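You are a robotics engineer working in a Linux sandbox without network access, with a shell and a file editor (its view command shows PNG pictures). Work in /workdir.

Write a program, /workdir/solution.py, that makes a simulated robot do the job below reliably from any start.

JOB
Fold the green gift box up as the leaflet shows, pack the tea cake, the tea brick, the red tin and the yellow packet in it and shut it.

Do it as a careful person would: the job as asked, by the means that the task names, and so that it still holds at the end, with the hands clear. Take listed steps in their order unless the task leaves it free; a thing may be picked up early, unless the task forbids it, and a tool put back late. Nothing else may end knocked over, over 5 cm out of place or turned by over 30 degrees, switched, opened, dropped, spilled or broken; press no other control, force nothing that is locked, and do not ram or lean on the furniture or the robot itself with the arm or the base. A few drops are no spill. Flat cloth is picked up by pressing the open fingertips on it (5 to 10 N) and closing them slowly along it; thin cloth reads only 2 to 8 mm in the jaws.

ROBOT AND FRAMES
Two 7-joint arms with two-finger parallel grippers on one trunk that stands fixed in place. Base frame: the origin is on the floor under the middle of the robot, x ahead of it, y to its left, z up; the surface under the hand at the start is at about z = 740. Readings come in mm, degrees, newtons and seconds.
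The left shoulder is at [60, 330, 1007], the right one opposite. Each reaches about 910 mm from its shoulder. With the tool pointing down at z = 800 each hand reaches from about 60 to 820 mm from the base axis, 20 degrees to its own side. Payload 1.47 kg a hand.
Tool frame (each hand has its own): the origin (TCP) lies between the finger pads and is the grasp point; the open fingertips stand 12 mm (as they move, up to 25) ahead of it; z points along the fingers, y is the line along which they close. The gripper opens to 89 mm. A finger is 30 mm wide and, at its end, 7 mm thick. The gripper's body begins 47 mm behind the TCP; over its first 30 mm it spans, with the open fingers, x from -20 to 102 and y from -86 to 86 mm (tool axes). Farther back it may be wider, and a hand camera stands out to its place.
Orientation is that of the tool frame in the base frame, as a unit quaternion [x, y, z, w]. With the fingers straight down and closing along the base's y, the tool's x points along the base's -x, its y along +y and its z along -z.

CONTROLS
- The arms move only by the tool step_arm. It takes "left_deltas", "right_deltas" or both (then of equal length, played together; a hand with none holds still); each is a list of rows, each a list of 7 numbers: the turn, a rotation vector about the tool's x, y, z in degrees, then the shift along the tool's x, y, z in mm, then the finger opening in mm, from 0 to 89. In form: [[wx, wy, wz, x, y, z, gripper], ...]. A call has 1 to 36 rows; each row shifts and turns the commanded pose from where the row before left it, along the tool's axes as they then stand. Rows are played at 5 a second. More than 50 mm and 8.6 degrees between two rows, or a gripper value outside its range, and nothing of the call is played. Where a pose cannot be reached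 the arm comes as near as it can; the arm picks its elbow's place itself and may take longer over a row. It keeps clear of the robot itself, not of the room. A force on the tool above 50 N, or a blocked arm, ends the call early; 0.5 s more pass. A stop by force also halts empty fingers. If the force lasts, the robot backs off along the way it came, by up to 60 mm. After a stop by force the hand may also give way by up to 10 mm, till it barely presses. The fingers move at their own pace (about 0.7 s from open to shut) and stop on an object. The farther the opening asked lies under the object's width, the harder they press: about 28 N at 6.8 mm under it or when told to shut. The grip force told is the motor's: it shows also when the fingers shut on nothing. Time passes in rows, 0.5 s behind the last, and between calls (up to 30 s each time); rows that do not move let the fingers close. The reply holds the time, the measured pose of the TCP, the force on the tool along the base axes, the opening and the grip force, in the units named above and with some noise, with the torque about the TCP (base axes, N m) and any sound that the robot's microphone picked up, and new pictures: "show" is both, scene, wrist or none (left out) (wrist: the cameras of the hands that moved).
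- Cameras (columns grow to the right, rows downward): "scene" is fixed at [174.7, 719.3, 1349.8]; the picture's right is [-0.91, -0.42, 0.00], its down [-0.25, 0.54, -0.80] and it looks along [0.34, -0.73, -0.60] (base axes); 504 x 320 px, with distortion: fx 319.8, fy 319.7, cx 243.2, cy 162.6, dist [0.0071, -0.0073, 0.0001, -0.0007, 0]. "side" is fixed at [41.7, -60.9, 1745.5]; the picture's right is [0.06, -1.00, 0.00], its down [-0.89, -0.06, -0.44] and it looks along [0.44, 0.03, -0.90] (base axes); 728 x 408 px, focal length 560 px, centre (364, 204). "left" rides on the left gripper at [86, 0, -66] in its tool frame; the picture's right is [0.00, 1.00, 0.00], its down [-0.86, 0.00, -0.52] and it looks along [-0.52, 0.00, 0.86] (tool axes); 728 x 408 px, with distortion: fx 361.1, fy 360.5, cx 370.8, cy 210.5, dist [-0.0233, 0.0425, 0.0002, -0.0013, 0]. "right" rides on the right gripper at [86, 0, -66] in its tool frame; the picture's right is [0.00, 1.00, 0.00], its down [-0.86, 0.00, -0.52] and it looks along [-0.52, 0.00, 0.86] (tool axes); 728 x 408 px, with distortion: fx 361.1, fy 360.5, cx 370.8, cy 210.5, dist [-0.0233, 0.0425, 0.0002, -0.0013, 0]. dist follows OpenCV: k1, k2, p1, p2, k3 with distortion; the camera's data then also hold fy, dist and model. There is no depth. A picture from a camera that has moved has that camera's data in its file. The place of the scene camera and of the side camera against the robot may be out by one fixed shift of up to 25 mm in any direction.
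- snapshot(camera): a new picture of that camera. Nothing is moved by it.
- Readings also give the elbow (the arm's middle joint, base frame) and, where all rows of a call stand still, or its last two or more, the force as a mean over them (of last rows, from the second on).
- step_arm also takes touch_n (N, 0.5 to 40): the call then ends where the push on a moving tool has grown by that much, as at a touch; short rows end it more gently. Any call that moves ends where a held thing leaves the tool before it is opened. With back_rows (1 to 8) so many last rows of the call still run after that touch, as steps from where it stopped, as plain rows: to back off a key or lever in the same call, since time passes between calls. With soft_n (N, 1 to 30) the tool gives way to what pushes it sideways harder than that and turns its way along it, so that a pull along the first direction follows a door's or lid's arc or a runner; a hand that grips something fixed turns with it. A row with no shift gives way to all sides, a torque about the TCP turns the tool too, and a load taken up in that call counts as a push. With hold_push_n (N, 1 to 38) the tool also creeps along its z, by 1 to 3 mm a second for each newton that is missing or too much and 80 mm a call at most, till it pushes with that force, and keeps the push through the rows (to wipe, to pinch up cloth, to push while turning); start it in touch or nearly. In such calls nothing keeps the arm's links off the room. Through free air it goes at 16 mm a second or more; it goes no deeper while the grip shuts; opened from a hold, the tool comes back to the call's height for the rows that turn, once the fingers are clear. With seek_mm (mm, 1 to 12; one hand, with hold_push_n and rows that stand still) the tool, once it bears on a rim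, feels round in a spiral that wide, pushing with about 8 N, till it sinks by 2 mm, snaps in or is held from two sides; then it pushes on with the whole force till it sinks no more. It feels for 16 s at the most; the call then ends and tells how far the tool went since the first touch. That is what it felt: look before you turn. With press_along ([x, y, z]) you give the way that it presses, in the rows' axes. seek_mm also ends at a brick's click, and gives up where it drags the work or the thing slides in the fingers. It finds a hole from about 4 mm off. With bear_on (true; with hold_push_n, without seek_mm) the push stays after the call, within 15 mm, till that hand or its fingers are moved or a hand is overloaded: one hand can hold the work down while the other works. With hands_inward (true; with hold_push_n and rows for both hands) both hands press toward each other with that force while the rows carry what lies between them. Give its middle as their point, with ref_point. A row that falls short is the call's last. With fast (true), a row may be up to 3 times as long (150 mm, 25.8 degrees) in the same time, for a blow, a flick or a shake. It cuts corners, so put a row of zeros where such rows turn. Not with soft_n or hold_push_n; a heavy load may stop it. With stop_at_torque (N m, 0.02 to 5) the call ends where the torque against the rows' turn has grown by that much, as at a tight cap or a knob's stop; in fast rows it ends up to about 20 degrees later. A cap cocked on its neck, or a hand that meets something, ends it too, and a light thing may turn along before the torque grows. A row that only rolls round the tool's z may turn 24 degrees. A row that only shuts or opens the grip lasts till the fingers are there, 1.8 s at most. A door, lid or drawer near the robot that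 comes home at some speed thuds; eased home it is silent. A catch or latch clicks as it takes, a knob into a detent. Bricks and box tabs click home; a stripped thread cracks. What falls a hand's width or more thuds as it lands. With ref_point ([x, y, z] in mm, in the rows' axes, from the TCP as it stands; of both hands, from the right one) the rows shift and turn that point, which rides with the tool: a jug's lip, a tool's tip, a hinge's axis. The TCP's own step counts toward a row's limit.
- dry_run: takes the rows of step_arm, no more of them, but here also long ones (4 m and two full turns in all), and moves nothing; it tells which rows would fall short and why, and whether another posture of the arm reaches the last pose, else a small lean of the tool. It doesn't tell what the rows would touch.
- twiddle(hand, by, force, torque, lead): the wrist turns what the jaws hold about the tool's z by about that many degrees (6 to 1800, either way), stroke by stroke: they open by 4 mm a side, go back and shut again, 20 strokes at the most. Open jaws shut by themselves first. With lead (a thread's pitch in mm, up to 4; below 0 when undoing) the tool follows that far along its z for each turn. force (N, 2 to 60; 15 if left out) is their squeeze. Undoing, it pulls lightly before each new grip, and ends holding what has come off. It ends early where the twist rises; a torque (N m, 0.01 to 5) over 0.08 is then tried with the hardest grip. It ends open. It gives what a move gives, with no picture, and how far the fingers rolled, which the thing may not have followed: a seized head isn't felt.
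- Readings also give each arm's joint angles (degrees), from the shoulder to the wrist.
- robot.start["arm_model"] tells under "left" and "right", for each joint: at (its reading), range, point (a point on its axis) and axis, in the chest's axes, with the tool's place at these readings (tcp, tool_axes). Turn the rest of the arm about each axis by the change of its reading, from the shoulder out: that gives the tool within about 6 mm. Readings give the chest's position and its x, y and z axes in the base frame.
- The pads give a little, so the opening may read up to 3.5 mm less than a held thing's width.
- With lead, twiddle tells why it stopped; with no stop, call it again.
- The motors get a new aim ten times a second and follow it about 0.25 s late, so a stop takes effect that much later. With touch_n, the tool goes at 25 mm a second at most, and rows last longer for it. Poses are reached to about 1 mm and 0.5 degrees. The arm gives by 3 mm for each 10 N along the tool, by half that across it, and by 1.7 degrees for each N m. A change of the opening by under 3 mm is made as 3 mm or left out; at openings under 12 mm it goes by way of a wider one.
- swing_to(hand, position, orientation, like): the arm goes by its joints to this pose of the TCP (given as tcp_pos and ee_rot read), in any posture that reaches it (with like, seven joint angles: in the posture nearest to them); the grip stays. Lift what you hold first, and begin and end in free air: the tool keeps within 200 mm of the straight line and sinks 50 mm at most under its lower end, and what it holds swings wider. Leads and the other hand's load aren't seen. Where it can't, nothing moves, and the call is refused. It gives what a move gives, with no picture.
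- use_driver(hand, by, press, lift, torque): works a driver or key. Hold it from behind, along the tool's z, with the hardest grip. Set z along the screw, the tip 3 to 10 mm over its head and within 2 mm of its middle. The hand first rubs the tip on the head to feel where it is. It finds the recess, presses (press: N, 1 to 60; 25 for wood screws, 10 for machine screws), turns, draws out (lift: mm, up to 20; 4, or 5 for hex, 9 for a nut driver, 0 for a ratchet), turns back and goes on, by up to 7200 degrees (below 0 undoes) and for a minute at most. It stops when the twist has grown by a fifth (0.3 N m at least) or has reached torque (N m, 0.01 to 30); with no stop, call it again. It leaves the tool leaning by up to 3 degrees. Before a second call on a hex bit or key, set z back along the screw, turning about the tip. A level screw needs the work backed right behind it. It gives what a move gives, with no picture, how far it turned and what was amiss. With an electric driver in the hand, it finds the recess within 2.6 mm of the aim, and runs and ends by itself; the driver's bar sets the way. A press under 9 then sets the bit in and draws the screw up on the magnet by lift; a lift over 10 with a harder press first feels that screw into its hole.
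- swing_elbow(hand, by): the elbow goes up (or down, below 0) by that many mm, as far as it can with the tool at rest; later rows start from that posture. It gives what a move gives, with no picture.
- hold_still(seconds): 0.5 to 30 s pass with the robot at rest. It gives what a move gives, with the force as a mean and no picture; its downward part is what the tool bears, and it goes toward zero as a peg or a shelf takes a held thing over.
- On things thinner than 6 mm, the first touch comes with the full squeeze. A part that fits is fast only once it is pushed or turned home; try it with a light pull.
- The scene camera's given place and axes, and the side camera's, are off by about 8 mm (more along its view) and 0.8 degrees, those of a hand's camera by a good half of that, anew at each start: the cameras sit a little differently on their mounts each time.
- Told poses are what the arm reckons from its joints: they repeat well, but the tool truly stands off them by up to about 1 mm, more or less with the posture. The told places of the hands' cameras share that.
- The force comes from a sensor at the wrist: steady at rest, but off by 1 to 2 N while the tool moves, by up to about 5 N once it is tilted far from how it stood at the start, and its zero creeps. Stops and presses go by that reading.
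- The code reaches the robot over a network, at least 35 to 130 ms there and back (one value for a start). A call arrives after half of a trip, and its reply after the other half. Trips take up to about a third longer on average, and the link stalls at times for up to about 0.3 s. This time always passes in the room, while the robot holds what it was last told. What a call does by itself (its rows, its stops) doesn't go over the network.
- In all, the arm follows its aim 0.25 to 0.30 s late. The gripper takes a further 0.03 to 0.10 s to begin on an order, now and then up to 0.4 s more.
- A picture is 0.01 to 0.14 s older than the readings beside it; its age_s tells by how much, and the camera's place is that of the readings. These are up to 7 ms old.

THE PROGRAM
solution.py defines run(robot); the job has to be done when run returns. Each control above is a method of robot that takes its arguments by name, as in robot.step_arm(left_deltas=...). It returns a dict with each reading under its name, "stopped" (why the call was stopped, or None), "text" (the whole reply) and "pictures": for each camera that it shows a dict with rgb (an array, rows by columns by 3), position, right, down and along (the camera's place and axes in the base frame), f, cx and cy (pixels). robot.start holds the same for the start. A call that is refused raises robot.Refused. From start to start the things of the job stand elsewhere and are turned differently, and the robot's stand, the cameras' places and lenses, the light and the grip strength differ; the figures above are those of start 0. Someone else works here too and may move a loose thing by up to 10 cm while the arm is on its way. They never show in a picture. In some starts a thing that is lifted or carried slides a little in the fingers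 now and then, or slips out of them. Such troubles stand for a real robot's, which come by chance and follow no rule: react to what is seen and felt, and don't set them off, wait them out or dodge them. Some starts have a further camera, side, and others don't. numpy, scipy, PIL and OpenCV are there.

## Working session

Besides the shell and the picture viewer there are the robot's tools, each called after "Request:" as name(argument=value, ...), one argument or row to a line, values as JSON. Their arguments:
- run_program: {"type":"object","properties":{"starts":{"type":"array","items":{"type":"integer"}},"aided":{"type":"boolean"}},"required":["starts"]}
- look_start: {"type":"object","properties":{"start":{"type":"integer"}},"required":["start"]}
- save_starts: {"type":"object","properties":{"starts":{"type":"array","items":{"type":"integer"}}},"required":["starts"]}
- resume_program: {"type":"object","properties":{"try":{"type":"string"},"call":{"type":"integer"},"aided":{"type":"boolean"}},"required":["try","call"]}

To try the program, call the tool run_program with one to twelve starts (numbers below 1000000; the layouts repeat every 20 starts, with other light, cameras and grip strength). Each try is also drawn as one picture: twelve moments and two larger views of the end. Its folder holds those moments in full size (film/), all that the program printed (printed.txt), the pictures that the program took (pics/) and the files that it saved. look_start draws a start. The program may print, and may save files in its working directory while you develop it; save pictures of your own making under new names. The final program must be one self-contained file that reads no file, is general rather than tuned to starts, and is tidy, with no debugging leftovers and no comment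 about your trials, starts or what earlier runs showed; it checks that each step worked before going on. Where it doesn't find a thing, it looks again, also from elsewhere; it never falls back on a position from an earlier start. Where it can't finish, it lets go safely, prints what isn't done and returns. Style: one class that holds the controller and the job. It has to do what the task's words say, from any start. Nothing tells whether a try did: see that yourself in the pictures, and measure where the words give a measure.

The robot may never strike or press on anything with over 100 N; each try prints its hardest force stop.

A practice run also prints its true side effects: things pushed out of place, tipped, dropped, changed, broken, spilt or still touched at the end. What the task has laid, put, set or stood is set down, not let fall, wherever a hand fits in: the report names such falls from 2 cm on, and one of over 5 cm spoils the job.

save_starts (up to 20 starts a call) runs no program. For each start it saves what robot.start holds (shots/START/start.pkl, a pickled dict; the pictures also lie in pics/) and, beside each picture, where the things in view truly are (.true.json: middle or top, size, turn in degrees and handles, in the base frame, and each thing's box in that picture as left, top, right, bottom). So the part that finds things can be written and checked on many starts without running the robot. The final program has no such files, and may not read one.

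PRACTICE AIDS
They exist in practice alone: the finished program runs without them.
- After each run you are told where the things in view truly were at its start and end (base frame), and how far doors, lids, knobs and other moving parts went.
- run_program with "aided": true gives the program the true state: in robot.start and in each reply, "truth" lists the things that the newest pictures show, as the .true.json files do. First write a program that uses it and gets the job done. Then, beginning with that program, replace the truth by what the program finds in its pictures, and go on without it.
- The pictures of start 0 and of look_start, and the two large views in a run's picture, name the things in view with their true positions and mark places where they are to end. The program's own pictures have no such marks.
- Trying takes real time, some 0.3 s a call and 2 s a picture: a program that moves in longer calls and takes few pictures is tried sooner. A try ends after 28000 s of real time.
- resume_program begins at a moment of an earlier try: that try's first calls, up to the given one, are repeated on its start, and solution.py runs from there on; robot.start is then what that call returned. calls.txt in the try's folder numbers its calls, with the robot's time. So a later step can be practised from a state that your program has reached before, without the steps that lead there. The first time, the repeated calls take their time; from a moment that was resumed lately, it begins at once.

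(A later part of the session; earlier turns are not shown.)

```bash
cd /workdir; ls; ls src w bak; wc -l src/*; cat mk.sh
```

```text
__pycache__
bak
mk.sh
pics
runs
shots
solution.py
src
start0
w
bak:
full_0820.py
full_0920.py
src_041
src_042
src_043
src_0724

src:
00_head.py
05_dev.py
10_const.py
12_model.py
20_arm.py
24_vision.py
25_see.py
28_hold.py
30_fold.py
40_pack.py
50_shut.py
60_job.py
90_dev.py

w:
a.png
avg.pkl
b.png
c.png
cal.pkl
cal2.pkl
data.py
e1.py
e10.py
e11.py
e12.py
e13.py
e14.py
e15.py
e16.py
e17.py
e18.py
e19.py
e2.py
e20.py
e21.py
e22.py
e3.py
e4.py
e5.py
e6.py
e7.py
e8.py
e9.py
ed.py
edges.pkl
fake.py
fitc.py
full.py
kin0.py
ld.py
leaflets.pkl
lefts.png
lg.sh
lib0.py
lib1.py
mont.py
o.png
o1.txt
o2.txt
r1.py
r2.py
r3.py
res.py
resume.py
rights.png
scenes.png
sides.png
state_0259.3.pkl
t1.py
t2.py
t3.py
t4.py
t5.py
t6.py
v1.py
v2.py
v3.py
v4.py
v5.py
views.pkl
vis.py
x1.py
   64 src/00_head.py
   22 src/05_dev.py
   18 src/10_const.py
  122 src/12_model.py
  344 src/20_arm.py
  164 src/24_vision.py
  166 src/25_see.py
  106 src/28_hold.py
  242 src/30_fold.py
  102 src/40_pack.py
   77 src/50_shut.py
   69 src/60_job.py
   24 src/90_dev.py
 1520 total
cd /workdir; cat src/[0-9]*.py "$@" > solution.py; python3 -m py_compile solution.py
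```

```bash
cd /workdir; cat src/00_head.py src/05_dev.py src/10_const.py src/12_model.py src/20_arm.py
```

```text
"""Folds the green gift box, packs the four teas in it and shuts it.

Box frame: origin on the table under the middle of the box's floor, y toward the lid, z up.
Lengths are in mm, angles in degrees, forces in N.
"""
import re
from collections import namedtuple
from contextlib import suppress
from functools import partial
from itertools import product

import cv2
import numpy as np
from scipy.spatial.distance import cdist
from scipy.spatial.transform import Rotation

X, Y, Z = np.eye(3)
HANDS = ("left", "right")
OTHER = {"left": "right", "right": "left"}

# A way point: the place of the fingertips' middle, the tool's axes and the opening.
Pose = namedtuple("Pose", "tip axes gap")
# How an arm can work through way points: the first of them, their widest opening and the joint angles above and at them.
Plan = namedtuple("Plan", "merit hand flipped start gap trail")
# A panel on a level crease: a point on the crease, the way it points while flat, its length and how far to bend it.
Flap = namedtuple("Flap", "name crease out length overfold")
# A step of the job: what to do, how to tell that it is done and the groups of creases that it may leave at any angle.
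Step = namedtuple("Step", "goal action done doubtful")


class Failure(Exception):
    """A step that could not be done."""


def sind(angle):
    return np.sin(np.radians(angle))


def cosd(angle):
    return np.cos(np.radians(angle))


def unit(vector):
    return np.asarray(vector, float) / np.linalg.norm(vector)


def turn(axis, angle):
    return Rotation.from_rotvec(unit(axis) * np.radians(angle)).as_matrix()


def wrap(angle, period=360):
    return (angle + period / 2) % period - period / 2


def aim(along, camera_side):
    """Tool axes with the fingers along one direction and the camera toward another."""
    z = unit(along)
    x = unit(camera_side - z * (camera_side @ z))
    return np.column_stack([x, np.cross(z, x), z])


def tip_lead(gap):
    """How far the fingertips stand ahead of the TCP at an opening."""
    return float(np.interp(gap, [0, 15, 30, 50, 70, 89], [24.1, 24.8, 24.6, 22.6, 18.6, 12.2]))
import pickle, time
ARM={'left': {'at': [39.02, -17.59, -15.07, 122.69, -4.7, 74.37, -154.1], 'range': [[-175.0, 175.0], [-116.0, 118.0], [-175.0, 175.0], [-3.0, 181.0], [-175.0, 175.0], [-95.0, 178.0], [-175.0, 175.0]], 'point': [[60.0, 330.0, 0.0], [60.0, 330.0, 0.0], [-8.8, 385.8, 279.3], [37.3, 365.9, 294.6], [355.6, 218.5, 276.8], [355.6, 218.5, 276.8], [424.0, 185.4, 179.8]], 'axis': [[0.0, 0.0, -1.0], [0.6296, 0.7769, 0.0], [0.2348, -0.1903, -0.9532], [0.4154, 0.9062, -0.0786], [-0.8664, 0.4205, 0.2692], [0.4367, 0.8996, 0.0003], [-0.0003, -0.0002, 1.0]], 'slides': [False, False, False, False, False, False, False], 'tcp': [424.0, 185.4, 30.0], 'tool_axes': [[-1.0, -0.0001, -0.0003], [-0.0001, 1.0, 0.0002], [0.0003, 0.0002, -1.0]]}, 'right': {'at': [85.84, -22.77, -51.11, 115.88, -17.88, 79.39, -139.61], 'range': [[-175.0, 175.0], [-116.0, 118.0], [-175.0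, 175.0], [-3.0, 181.0], [-175.0, 175.0], [-95.0, 178.0], [-175.0, 175.0]], 'point': [[60.0, -330.0, 0.0], [60.0, -330.0, 0.0], [51.8, -443.1, 270.2], [94.7, -415.8, 282.9], [376.8, -206.9, 292.5], [376.8, -206.9, 292.5], [434.8, -157.6, 195.5]], 'axis': [[0.0, 0.0, 1.0], [-0.9974, 0.0726, 0.0], [-0.0281, -0.3861, 0.922], [-0.5741, 0.7614, 0.3013], [0.7486, 0.6371, -0.1838], [-0.6482, 0.7615, -0.0005], [0.0006, -0.0002, -1.0]], 'slides': [False, False, False, False, False, False, False], 'tcp': [434.8, -157.7, 45.7], 'tool_axes': [[-1.0, -0.0004, -0.0006], [-0.0004, 1.0, -0.0002], [0.0006, -0.0002, -1.0]]}}
np.set_printoptions(precision=1,suppress=True,linewidth=200)
def log(*a,**k): print(*a,**k)
DEEP=True; TEAS_LOG=False
SH={'front wall':'front','wall top':'top','inner wall':'inner','back wall':'back','lid':'lid','lid flap':'tuck','right lid wing':'right wing','left lid wing':'left wing',**{n:n for n in ('right front ear','left front ear','right back ear','left back ear','right side','left side')}}
def truth(job,o,setbox=False):
    a={}
    for t in o.get('truth',[]):
        n=t['name'].replace('green gift box ','')
        if n in SH: a[SH[n]]=t['now']
        elif n=='green gift box':
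            a['box']=(*t['centre'],t['yaw'],t['tilt'])
            if setbox: job.expect({'x':t['centre'][0],'y':t['centre'][1],'yaw':t['yaw']})
        elif 'centre' in t: job.__dict__.setdefault('tr',{})[n]=t
    job.__dict__.setdefault('ang',{}).update(a); return a
def see(job,msg='',cams=('side',),setbox=False,quiet=False):
    a={}
    for c in cams: a.update(truth(job,job.robot.snapshot(camera=c if c in job.robot.start.get('pictures',{}) else 'scene'),setbox))
    if not quiet: print('SEE',msg,' '.join(f'{k}={v}' for k,v in sorted(a.items()) if k=='box' or abs(v)>.9))
    return a

# Balls that cover a hand, its camera and its wrist: x, y, z in the tool frame and the radius.
HAND_BALLS = [(0, -22, -78, 35), (0, 22, -78, 35), (0, 0, -115, 44), (-40, 0, -105, 27), (95, 0, -82, 26),
              (62, 0, -118, 16), (0, 0, -155, 44), (0, 0, -195, 48), (0, 0, -245, 54)]
LEAFLET_WIDTH, LEAFLET_HEIGHT, LEAFLET_LEAN = 420.0, 265.0, 28.0

CARD, WALL, LID = 3.0, 50.0, 153.0
# A crease springs back to about three fifths of the angle that it was bent to.
SIDES = [Flap("right side", np.array([86.5, 0, 1.5]), X, 47.5, 153), Flap("left side", np.array([-86.5, 0, 1.5]), -X, 47.5, 153)]
WINGS = [Flap("right wing", np.array([82, 219, 1.5]), X, 39, 140), Flap("left wing", np.array([-82, 219, 1.5]), -X, 39, 140)]
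TUCK = Flap("tuck", np.array([0, 281.5, 1.5]), Y, 40, 140)
FRONT = Flap("front", np.array([0, -81.6, 1.5]), -Y, 100, 90)
INNER = Flap("inner", np.array([0, -135, 2]), -Y, 46.5, 180)
EAR_OVERFOLD = {1: 152, -1: 145}
# The creases that stay fixed once the front wall's tabs are home.
LOCKED = {"front": 90, "top": 87, "inner": 93, "right side": 90, "left side": 90, "right front ear": 90, "left front ear": 90}
# How far each crease has to stay bent for the next steps to work.
LEAST_FOLD = {"right side": 86, "left side": 86, "right back ear": 85, "left back ear": 85, "right front ear": 78, "left front ear": 78,
              "front": 82, "right wing": 73, "left wing": 73, "tuck": 73, "back": 82}

def mirrored(half):
    """The outline of a panel that is symmetric in x, from its right half."""
    return half + [(-x, y) for x, y in half[::-1]]


def both_sides(name, parent, outline):
    return {"right " + name: (parent.format("right"), outline),
            "left " + name: (parent.format("left"), [(-x, y) for x, y in outline[::-1]])}


# The flat blank: each panel's parent and outline. Its crease runs from the first corner to the last, the panel to the right.
PANELS = {"floor": (None, mirrored([(86.5, -81.6), (86.5, 81.6)])),
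          "front": ("floor", mirrored([(-89, -81.6), (-89, -128.7)])),
          "top": ("front", mirrored([(-85, -128.7), (-84.5, -135.4)])),
          "inner": ("top", mirrored([(-84.5, -135.4), (-81.5, -181.5), (-66, -181.5), (-63, -184.5), (-33, -184.5), (-30, -181.5)])),
          "back": ("floor", mirrored([(87.3, 81.6), (87.3, 128.5)])),
          "lid": ("back", mirrored([(83, 128.5), (83, 281.5)])),
          "tuck": ("lid", mirrored([(78, 281.5), (66, 322)])),
          **both_sides("side", "floor", [(86.5, -78.2), (134.2, -78.2), (134.2, 78.2), (86.5, 78.2)]),
          **both_sides("front ear", "{} side", [(90.5, -78.2), (90.5, -138.8), (122.3, -138.8), (132.4, -119.5), (132.4, -78.2)]),
          **both_sides("back ear", "{} side", [(132.4, 78.2), (132.4, 112.5), (122.5, 132.8), (90.5, 132.8), (90.5, 78.2)]),
          **both_sides("wing", "lid", [(82, 135.8), (91, 137.5), (105, 149.5), (113.5, 162), (121.5, 178.5), (121.5, 261.2), (82, 276.5)])}
WOOD = np.array([160, 115, 62])  # Pictures are balanced so that the table has this colour.

# A hand camera's picture, free of distortion: its colours, where they are not hidden, and the camera's lens, place and axes.
Sight = namedtuple("Sight", "hand rgb clear lens place axes")
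# Where a pattern matches best (base frame), and how well on a scale up to 1.
Match = namedtuple("Match", "score spot heading")


def ramp(value, low, high):
    return np.clip((value - low) / (high - low), 0, 1)


def shares(rgb):
    return np.moveaxis(rgb / (rgb.sum(axis=-1, keepdims=True) + 10), -1, 0)


def greenness(rgb):
    red, green, _ = shares(rgb)
    return ramp(green - red, -0.095, 0.08)


def redness(rgb):
    red, green, blue = shares(rgb)
    return ramp(red - 2 * green + blue, 0, 0.08)


def yellowness(rgb):
    _, green, blue = shares(rgb)
    return ramp(green - blue, 0.18, 0.22) * (1 - greenness(rgb))


def whiteness(rgb):
    return ramp(shares(rgb)[2], 0.22, 0.25) * ramp(greenness(rgb), 0.9, 0.6) * (1 - redness(rgb)) * ramp(rgb[..., 1], 70, 100)


def woodness(rgb):
    return ramp(np.abs(shares(rgb) - shares(WOOD)[:, None, None]).max(axis=0), 0.055, 0.035)


def ink(rgb):
    """Dark marks on a ground of the table's colour."""
    ground = cv2.morphologyEx(rgb, cv2.MORPH_CLOSE, np.ones((13, 13)))
    return ramp(1 - rgb[..., 0] / (ground[..., 0] + 1), 0.06, 0.35) * cv2.erode(woodness(ground), np.ones((5, 5)))


def spans(x, y, length, width, grown=0.0):
    return (np.abs(x) < length / 2 + grown) & (np.abs(y) < width / 2 + grown)


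# Patterns tell, at places in a thing's own frame, where a colour should be and where it should not.

def blank_pattern(x, y):
    inside = spans(x, y + 3, 268, 272) | spans(x, y - 218, 242, 100) | spans(x, y - 50, 166, 466) | spans(x, y - 300, 144, 42)
    return inside, spans(x, y - 68, 268, 506, 25) & ~inside


def leaflet_pattern(x, y):
    """The white margin along the leaflet's foot; x points to its back."""
    inside = spans(x - 10, y, 20, LEAFLET_WIDTH)
    return inside, spans(x + 5, y, 50, LEAFLET_WIDTH + 120) & ~inside


def edge_pattern(x, y):
    """The table's front edge."""
    return spans(x - 12, y, 24, 1000), spans(x + 12, y, 24, 1000)


def rim(beyond):
    return np.abs(beyond + 3.5) < 3.5, np.abs(beyond - 3.5) < 3.5


def round_rim(diameter):
    return lambda x, y: rim(np.hypot(x, y) - diameter / 2)


def square_rim(length, width):
    return lambda x, y: rim(np.maximum(np.abs(x) - length / 2, np.abs(y) - width / 2))


def brick_pattern(x, y):
    """The brick has the table's colour: what shows there are its emblem, its lettering and its shaded rim."""
    marks = (np.hypot(x / 8, (y - 4) / 4.5) < 1) | spans(x, y + 9.5, 36, 5) | (spans(x, y, 58, 42, 1.5) & ~spans(x, y, 58, 42))
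    return marks, spans(x, y, 58, 42) & ~marks


# What shows of a thing: a pattern in a colour at some heights, the turn that leaves it the same, the least score to trust
# and whether it only shows against the green card.
Sign = namedtuple("Sign", "colour pattern heights period least on_card", defaults=[False])
# A tea: the width that goes between the fingers, the turn that leaves it the same (0: any), its place in the box and its signs.
Tea = namedtuple("Tea", "name width symmetry place signs")
TEAS = [Tea("tea cake", 56, 0, (-36, -31), [Sign(whiteness, round_rim(56), [15], 1, 0.55)]),
        Tea("tea brick", 42, 180, (38, -30), [Sign(woodness, square_rim(58, 42), [22], 180, 0.6, True),
                                               Sign(ink, brick_pattern, [19], 360, 0.22)]),
        Tea("red tin", 53, 0, (-36, 37), [Sign(redness, round_rim(53), [CARD, 21], 1, 0.38)]),
        Tea("yellow packet", 50, 90, (37, 38.5), [Sign(yellowness, square_rim(50, 50), [CARD, 21], 90, 0.38)])]

OVERVIEWS = [(420, 270), (600, 380), (330, 440)]
PLACE_DOUBT = {"x": 100, "y": 100, "yaw": 20}
MOUNT_DOUBT = dict(enumerate([5, 5, 7, 0.5, 0.5, 0.5]))
class GiftBoxJob:
    """The controller of both arms and the job."""

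    def __init__(self, robot):
        self.robot = robot
        self.state = robot.start
        self.table = 740.0
        self.origin, self.yaw = np.zeros(2), 0.0
        self.folds = {name: 0.0 for name in PANELS if name != "floor"}
        self.locked, self.clicks, self.alarms = {}, 0, 0
        self.leaflet, self.table_edge = None, 0.0
        self.teas, self.set_down, self.sights = {}, {}, []
        self.tints, self.mounts = {}, {hand: np.zeros(6) for hand in HANDS}
        self.chain = {hand: self.read_chain(hand) for hand in HANDS}
        self.gap = {hand: float(np.clip(self.state[hand + "_gripper_width"], 0, 89)) for hand in HANDS}
        self.aimed = {hand: self.measured(hand) for hand in HANDS}
        self.flipped = {hand: False for hand in HANDS}
        self.zero = {hand: np.zeros(3) for hand in HANDS}
        self.corners = np.zeros((1, 3))

    # ---- readings and frames

    def measured(self, hand):
        return (np.array(self.state[hand + "_tcp_pos"], float),
                Rotation.from_quat(self.state[hand + "_ee_rot"]).as_matrix())

    def joints(self, hand):
        return np.array(self.state[hand + "_joint angles"], float)

    def width(self, hand):
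        return self.state[hand + "_gripper_width"]

    def force(self, hand):
        """The force on the tool along the box's axes."""
        return turn(Z, -self.yaw) @ (np.array(self.state[hand + "_ft_force"]) - self.zero[hand])

    def to_base(self, points):
        return np.asarray(points, float) @ turn(Z, self.yaw).T + [*self.origin, self.table]

    def to_box(self, points):
        return (np.asarray(points, float) - [*self.origin, self.table]) @ turn(Z, self.yaw)

    def tcp_of(self, pose, flipped):
        axes = turn(Z, self.yaw) @ pose.axes * ([-1, -1, 1] if flipped else 1)
        return self.to_base(pose.tip) - axes[:, 2] * tip_lead(pose.gap), axes, pose.gap

    def pose(self, hand, aimed=True):
        """The commanded or the measured pose of a hand in the box frame."""
        tcp, axes = self.aimed[hand] if aimed else self.measured(hand)
        tip = self.to_box(tcp + axes[:, 2] * tip_lead(self.gap[hand]))
        return Pose(tip, turn(Z, -self.yaw) @ axes * ([-1, -1, 1] if self.flipped[hand] else 1), self.gap[hand])

    # ---- arm model

    def read_chain(self, hand):
        model = self.state["arm_model"][hand] if "arm_model" in self.state else ARM[hand]
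        chest, place = np.array(self.state["chest axes"]).T, np.array(self.state["chest position"])
        axes = np.array([unit(chest @ axis) for axis in model["axis"]])
        return {"at": np.array(model["at"]), "range": np.array(model["range"]), "axes": axes,
                "cross": np.array([np.cross(np.eye(3), axis) for axis in axes]),
                "points": np.array(model["point"]) @ chest.T + place,
                "tcp": chest @ model["tcp"] + place, "tool": chest @ np.array(model["tool_axes"]).T}

    def forward(self, hand, joints):
        """For rows of joint angles: the TCP, the tool's axes and each joint's point and axis."""
        chain, count = self.chain[hand], len(joints)
        turned, shift = np.tile(np.eye(3), (count, 1, 1)), np.zeros((count, 3))
        angles = np.radians(joints - chain["at"])[:, :, None, None]
        steps = np.eye(3) + np.sin(angles) * chain["cross"] + (1 - np.cos(angles)) * (chain["cross"] @ chain["cross"])
< truncated lines 296-335 >
...side * (gap / 2 + 8), -22, 18), (0, side * (40 + gap / 3), -46 - gap / 5, 17))])
        on_hand = tcp[:, None] + balls[:, :3] @ tool.transpose(0, 2, 1)
        share = np.linspace(0, 1, 7)[:, None]
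        forearm = points[:, None, 5] + share * (points[:, None, 3] - points[:, None, 5])
        upper = points[:, None, 3] + share[1:6] * (points[:, None, 1] - points[:, None, 3])
        return np.concatenate([on_hand, forearm, upper], axis=1), np.r_[balls[:, 3], 56, 60, [66] * 10]

    def clearance(self, hand, joints, gap):
        """For rows of joint angles: the least distance to the leaflet, and of the hand's body to the table, the box and the teas."""
        middles, radii = self.spheres(hand, joints, gap)
        body, bulk = middles[:, radii > 20], radii[radii > 20] - 10
        things = np.vstack([self.to_base(self.corners), *([*seen.spot, self.table + 28] for seen in self.teas.values())])
        return min((self.from_leaflet(middles) - radii).min(), (body[..., 2] - self.table - bulk).min(),
                   (np.linalg.norm(body[:, :8, None] - things, axis=3) - bulk[:8, None]).min())

    def apart(self, hand, joints, gap, other_joints=None, other_gap=None):
        """The least distance between the arms over rows of joint angles; the other arm stays put if none are given."""
        other = OTHER[hand]
        if other_joints is None:
            other_joints, other_gap = self.joints(other)[None], self.gap[other]
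        (ours, radii), (theirs, their_radii) = self.spheres(hand, joints, gap), self.spheres(other, other_joints, other_gap)
        return (np.linalg.norm(ours[:, :, None] - theirs[:, None], axis=3) - radii[:, None] - their_radii).min()

    def from_leaflet(self, points):
        """Distance of points (base frame) from the leaflet and its stand."""
        if self.leaflet is None:
            return np.full(points.shape[:-1], 1e3)
        local = (points - [*self.leaflet.spot, self.table]) @ turn(Z, self.leaflet.heading)
        outside = np.stack([local[..., 2] * sind(LEAFLET_LEAN) - local[..., 0] * cosd(LEAFLET_LEAN),
                            np.abs(local[..., 1]) - LEAFLET_WIDTH / 2, local[..., 2] - LEAFLET_HEIGHT], axis=-1)
        return np.linalg.norm(np.maximum(outside, 0), axis=-1) + np.minimum(outside.max(axis=-1), 0)

    # ---- motion

    @staticmethod
    def row_count(start, goal, step, swing):
        angle = np.degrees(Rotation.from_matrix(start[1].T @ goal[1]).magnitude())
        return int(max(np.linalg.norm(goal[0] - start[0]) / step, angle / swing)) + 1

    @staticmethod
    def between(start, goal, count):
        spin = Rotation.from_matrix(start[1].T @ goal[1]).as_rotvec()
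        return [(start[0] + share * (goal[0] - start[0]), start[1] @ Rotation.from_rotvec(share * spin).as_matrix(), goal[2])
                for share in np.arange(1, count + 1) / count]

    def track(self, start, goals, step=45.0, swing=8.0):
        """Cuts straight moves between TCP poses into rows of at most so many mm and degrees."""
        return [row for a, b in zip([start, *goals], goals) for row in self.between(a, b, self.row_count(a, b, step, swing))]

    def present(self, hand):
        return (*self.aimed[hand], self.gap[hand])

    def play(self, tracks, carrying=False, **options):
        """Plays equally long tracks of TCP poses for one hand or both; tells whether they ran to their end."""
        first, slips = 0, 0
        while first < max(map(len, tracks.values())):
            deltas = {}
            for hand, track in tracks.items():
                rows = deltas[hand + "_deltas"] = []
                for goal in track[first:first + 36]:
                    last = self.aimed[hand]
                    spin = Rotation.from_matrix(last[1].T @ goal[1]).as_rotvec(degrees=True)
                    shift = last[1].T @ (goal[0] - last[0])
                    spin, shift = spin / max(1, np.linalg.norm(spin) / 8.5), shift / max(1, np.linalg.norm(shift) / 49)
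                    self.aimed[hand] = last[0] + last[1] @ shift, last[1] @ Rotation.from_rotvec(spin, degrees=True).as_matrix()
                    self.gap[hand] = float(np.clip(goal[2], 0, 89))
                    rows.append([*map(float, spin), *map(float, shift), self.gap[hand]])
            self.state = self.robot.step_arm(**deltas, **options)
            self.clicks += sum(line.count("click") for line in self.state["text"].splitlines() if line.startswith("heard"))
            stop = self.state["stopped"] or ""
            if not stop and "out of reach" not in self.state["text"]:
                first += 36
                continue
            pushes = {hand: [self.present(hand)] * 2 for hand in HANDS
                      if hand not in tracks and np.linalg.norm(self.aimed[hand][0] - self.measured(hand)[0]) > 3}
            self.aimed.update({hand: self.measured(hand) for hand in (HANDS if stop else tracks)})
            if "touch_n" not in options and "left the tool" not in stop: log("CUT", [l[-110:] for l in self.state["text"].split("\n") if "out of reach" in l], self.state["stopped"]) #D
            if "limit" in stop and not carrying:
                raise Failure("a hand met too much resistance")
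            # Card that a finger merely lets go of counts as a lost thing too, which is no reason to stop.
            row = re.search(r"row (\d+)", stop)
            if carrying or "left the tool" not in stop or slips > 5:
                return False
            # A stop ends the other hand's push, too.
            if pushes:
                self.play(pushes, carrying=True)
            first, slips = first + (max(int(row[1]) - 1, 0) if row else len(rows) - 1), slips + 1
        return True

    def move_both(self, ways, step=45.0, swing=8.0, **options):
        """Moves hands together through their way points in the box frame; tells whether they got to the last."""
        goals = {hand: [self.present(hand)] + [self.tcp_of(pose, self.flipped[hand]) for pose in way] for hand, way in ways.items()}
        counts = np.max([[self.row_count(a, b, step, swing) for a, b in zip(poses, poses[1:])] for poses in goals.values()], axis=0)
        return self.play({hand: [row for a, b, count in zip(poses, poses[1:], counts) for row in self.between(a, b, count)]
                          for hand, poses in goals.items()}, **options)

    def move(self, hand, way, **options):
        return self.move_both({hand: way}, **options)

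    def shift(self, hand, by, gap=None, **options):
        now = self.pose(hand)
        return self.move(hand, [Pose(now.tip + by, now.axes, now.gap if gap is None else gap)], **options)

    def rest(self, hand, rows=2):
        self.move(hand, [self.pose(hand)] * rows)

    # ---- getting from place to place

    def headroom(self):
        """The height at which the TCP passes over everything but the leaflet."""
        return self.table + max(150, self.corners[:, 2].max() + 60)

    def raised(self, pose):
        return (np.array([*pose[0][:2], max(pose[0][2], self.headroom())]), *pose[1:])

    def postures(self, hand, tcp, axes):
        """Joint angles that reach a pose, with the elbow from upright to well out."""
        reach = tcp - self.chain[hand]["points"][0]
        bearing = np.degrees(np.arctan2(reach[1], reach[0])) * (1 if hand == "right" else -1)
        seeds = np.array([[bearing + out, lift, -out, 120, wrist, 60, 0]
                          for out, lift, wrist in ((0, 5, 0), (65, -20, -20), (75, -50, -50))], float)
        _, tool, _, hinges = self.forward(hand, seeds)
        seeds[:, 6] = np.degrees(np.arctan2((np.cross(tool[:, :, 0], axes[:, 0]) * hinges[:, 6]).sum(axis=1), tool[:, :, 0] @ axes[:, 0]))
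        joints, miss = self.solve(hand, seeds, tcp, axes, 20)
        joints[:, 6] = wrap(joints[:, 6])
        return joints[miss < 3]

    def plans(self, hand, way, flips=(False, True)):
        """The postures in which an arm can work through way points, best first."""
        found, gap = [], max(pose.gap for pose in way)
        for flipped in flips:
            goals = [self.tcp_of(pose, flipped) for pose in way]
            goals.insert(0, self.raised(goals[0]))
            seeds = self.postures(hand, *goals[0][:2])
            if len(seeds):
                trails, room = self.follow(hand, seeds, self.track(goals[0], goals))
                marks = np.cumsum([self.row_count(a, b, 45, 8) for a, b in zip([goals[0], *goals], goals)]) - 1
                for i, joints in enumerate(seeds):
                    merit = min(room[i], self.clearance(hand, trails[:, i], gap), 25) - np.abs(joints - self.joints(hand)).max() / 80
                    found.append(Plan(merit, hand, flipped, way[0], gap, trails[marks, i]))
        return sorted(found, key=lambda plan: -plan.merit)

    def best_plan(self, ways, hands=HANDS, flips=(False, True)):
        """The best plan for any of these hands and ways, and its way; each way comes with a handicap, the least first."""
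        found = []
        for handicap, way in ways:
            if any(entry[0] > 24 - handicap for entry in found):
                break
            found += [(plan.merit - handicap, plan, way) for hand in hands for plan in self.plans(hand, way, flips)[:1]]
        merit, plan, way = max(found, key=lambda entry: entry[0], default=(0, None, None))
        if plan is None or plan.merit < -6:
            raise Failure("no arm reaches the place for the next step")
        log("plan", plan.hand, "%.0f" % plan.merit, plan.flipped, round(plan.merit - merit)) if merit < 18 else 0 #D
        return plan, way

    def best_pair(self, choices):
        """The best plans for both hands to work together, and their ways.

        A choice holds ways for one hand and ways for the other, each under a label; earlier ones are preferred.
        """
        found = []
        for (rank, (first_ways, second_ways)), hand in product(enumerate(choices), HANDS):
            if any(entry[0] > 22 - 3 * rank for entry in found):
                break
            firsts, seconds = ([(plan, index, label) for index, (label, way) in enumerate(ways) for plan in self.plans(arm, way)[:4]
                                if plan.merit > -10] for arm, ways in ((hand, first_ways), (OTHER[hand], second_ways)))
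            for (first, i, first_label), (second, j, second_label) in product(firsts, seconds):
                trail = first.trail if len(first.trail) == len(second.trail) else first.trail[-1:]
                apart = self.apart(hand, trail, first.gap, second.trail, second.gap)
                merit = min(first.merit, second.merit, apart - 5) + (first.merit + second.merit + min(apart, 80)) / 20
                found.append((merit - i - j - 3 * rank, (first, second), (first_label, second_label), (round(apart), rank, i, j)))
        merit, plans, labels, info = max(found, key=lambda entry: entry[0], default=(-99, None, None, 0))
        log("pair %.0f" % merit, plans and (plans[0].hand, round(plans[0].merit), round(plans[1].merit), *info)) #D
        if merit < -12:
            raise Failure("the arms don't reach the places for the next step together")
        return plans, labels

    @staticmethod
    def resting(roll, outward=0):
        """Joint angles that hold a hand high up at its own side."""
        return np.array([-10 - outward, -20, 0, 130, 0, 70, roll], float)

    def room_along(self, hand, stops, gap):
        """The least distance to anything while an arm swings through these postures."""
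        trail = np.vstack([np.linspace(a, b, 14) for a, b in zip([self.joints(hand), *stops], stops)])[2:-1]
        middles, radii = self.spheres(hand, trail, gap)
        above = (middles[:, :, 2] - radii).min() - (self.headroom() - 85)
        return min(self.clearance(hand, trail, gap), self.apart(hand, trail, gap) - 10, above)

    def rise(self, hand):
        if self.aimed[hand][0][2] < self.headroom() - 5:
            self.play({hand: self.track(self.present(hand), [self.raised(self.present(hand))])})

    def travel(self, plan, alone=True):
        """Goes over the top to where a plan begins; a hand that works alone sends the other out of its way."""
        hand, goal = plan.hand, plan.trail[0]
        self.rise(hand)
        direct = np.vstack([np.linspace(self.joints(hand), goal, 10)[3:], plan.trail])
        if alone and self.apart(hand, direct, max(plan.gap, self.gap[hand])) < 30:
            self.park(OTHER[hand], plan)
        before, after = self.resting(self.joints(hand)[6]), self.resting(goal[6])
        higher = [self.solve(hand, joints[None], at[0] + 110 * Z, axes[0], 8)[0][0] for joints in (self.joints(hand), goal)
                  for at, axes, _, _ in [self.forward(hand, joints[None])]]
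        routes = [[], higher[1:], higher, [before], [after], [before, after], [after, higher[1]], [higher[0], before, after, higher[1]]]
        for stop in max(routes, key=lambda stops: min(self.room_along(hand, stops + [goal], self.gap[hand]), 25) - 2 * len(stops)):
            self.swing(hand, stop)
        self.swing(hand, goal, self.raised(self.tcp_of(plan.start, plan.flipped)))
        self.flipped[hand] = plan.flipped
        if not self.move(hand, [plan.start] * 4):
            raise Failure(f"the {hand} hand was stopped on its way")
        log("arrived", hand, self.measured(hand)[0] - self.aimed[hand][0]) if np.linalg.norm(self.measured(hand)[0] - self.aimed[hand][0]) > 1.5 else 0 #D
        log("posture", hand, self.joints(hand) - plan.trail[1]) if np.abs(self.joints(hand) - plan.trail[1]).max() > 10 else 0 #D
        self.zero[hand], self.aimed[hand] = np.array(self.state[hand + "_ft_force"]), self.measured(hand)
        return hand

    def swing(self, hand, joints, target=None):
        """Takes an arm by its joints to a posture; if that is refused, the hand goes there in a straight line."""
        tcp, axes = target[:2] if target else (part[0] for part in self.forward(hand, joints[None])[:2])
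        if np.abs(joints - self.joints(hand)).max() < 3:
            return
        try:
            self.state = self.robot.swing_to(hand=hand, position=tcp.tolist(), like=joints.tolist(),
                                             orientation=Rotation.from_matrix(axes).as_quat().tolist())
        except self.robot.Refused as refusal:
            log("swing refused", str(refusal)[:150]) #D
            self.play({hand: self.track(self.present(hand), [(tcp, axes, self.gap[hand])])})
        self.aimed[hand] = self.measured(hand)

    def park(self, hand, plan=None):
        """Takes a hand out of the way to its own side, farther out if the other hand's plan needs it."""
        self.rise(hand)
        for outward in (0, 20, 40):
            joints = self.resting(self.joints(hand)[6], outward)
            if plan is None or self.apart(hand, joints[None], self.gap[hand], plan.trail, plan.gap) > 40:
                break
        self.swing(hand, joints)
```

```bash
cd /workdir; sed -n 60,115p src/20_arm.py
```

```text
                "cross": np.array([np.cross(np.eye(3), axis) for axis in axes]),
                "points": np.array(model["point"]) @ chest.T + place,
                "tcp": chest @ model["tcp"] + place, "tool": chest @ np.array(model["tool_axes"]).T}

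    def forward(self, hand, joints):
        """For rows of joint angles: the TCP, the tool's axes and each joint's point and axis."""
        chain, count = self.chain[hand], len(joints)
        turned, shift = np.tile(np.eye(3), (count, 1, 1)), np.zeros((count, 3))
        angles = np.radians(joints - chain["at"])[:, :, None, None]
        steps = np.eye(3) + np.sin(angles) * chain["cross"] + (1 - np.cos(angles)) * (chain["cross"] @ chain["cross"])
        points, axes = np.empty((count, 7, 3)), np.empty((count, 7, 3))
        for i in range(7):
            points[:, i], axes[:, i] = turned @ chain["points"][i] + shift, turned @ chain["axes"][i]
            turned = turned @ steps[:, i]
            shift = points[:, i] - turned @ chain["points"][i]
        return turned @ chain["tcp"] + shift, turned @ chain["tool"], points, axes

    def solve(self, hand, joints, tcp, axes, rounds=3):
        """Moves rows of joint angles the shortest way to a pose, as the robot does; also gives what is left over."""
        for _ in range(rounds):
            at, tool, points, hinges = self.forward(hand, joints)
            error = np.hstack([(tcp - at) / 300, Rotation.from_matrix(axes @ tool.transpose(0, 2, 1)).as_rotvec()])
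            jacobian = np.concatenate([np.cross(hinges, at[:, None] - points) / 300, hinges], axis=2)
            step = jacobian @ np.linalg.solve(jacobian.transpose(0, 2, 1) @ jacobian + 1e-4 * np.eye(6), error[..., None])
            step = np.degrees(step[..., 0])
            joints = joints + step / np.maximum(1, np.abs(step).max(axis=1, keepdims=True) / 20)
        return joints, 300 * np.abs(error).max(axis=1)

    def follow(self, hand, joints, track):
        """The joint angles along a track (steps, candidates, 7) and each candidate's room to its limits in degrees."""
        trail, room = [joints], np.full(len(joints), 90.0)
        low, high = self.chain[hand]["range"].T
        for tcp, axes, _ in track:
            joints, miss = self.solve(hand, joints, tcp, axes)
            room = np.min([room, (joints - low).min(axis=1), (high - joints).min(axis=1), joints[:, 3] - 25,
                           45 - np.abs(joints - trail[-1]).max(axis=1), np.where(miss < 3, 90, -miss)], axis=0)
            trail.append(joints)
        return np.array(trail[1:]), room

    def give(self, hand, force):
        """How far beyond a thing the hand has to aim to push it with this force (box frame)."""
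        tcp, _, points, hinges = self.forward(hand, self.joints(hand)[None])
        levers = np.cross(hinges[0, :4], tcp[0] - points[0, :4]) @ turn(Z, self.yaw)
        return (0.21 * np.eye(3) + 1.08e-6 * levers.T @ levers) @ force

    def spheres(self, hand, joints, gap):
        """Balls that cover the hand and the arm, for rows of joint angles: their middles and radii."""
        tcp, tool, points, _ = self.forward(hand, joints)
        balls = np.array(HAND_BALLS + [ball for side in (-1, 1) for ball in (
            (0, side * (gap / 2 + 3), 5, 17), (0, side * (gap / 2 + 8), -22, 18), (0, side * (40 + gap / 3), -46 - gap / 5, 17))])
        on_hand = tcp[:, None] + balls[:, :3] @ tool.transpose(0, 2, 1)
        share = np.linspace(0, 1, 7)[:, None]
        forearm = points[:, None, 5] + share * (points[:, None, 3] - points[:, None, 5])
        upper = points[:, None, 3] + share[1:6] * (points[:, None, 1] - points[:, None, 3])
        return np.concatenate([on_hand, forearm, upper], axis=1), np.r_[balls[:, 3], 56, 60, [66] * 10]
```

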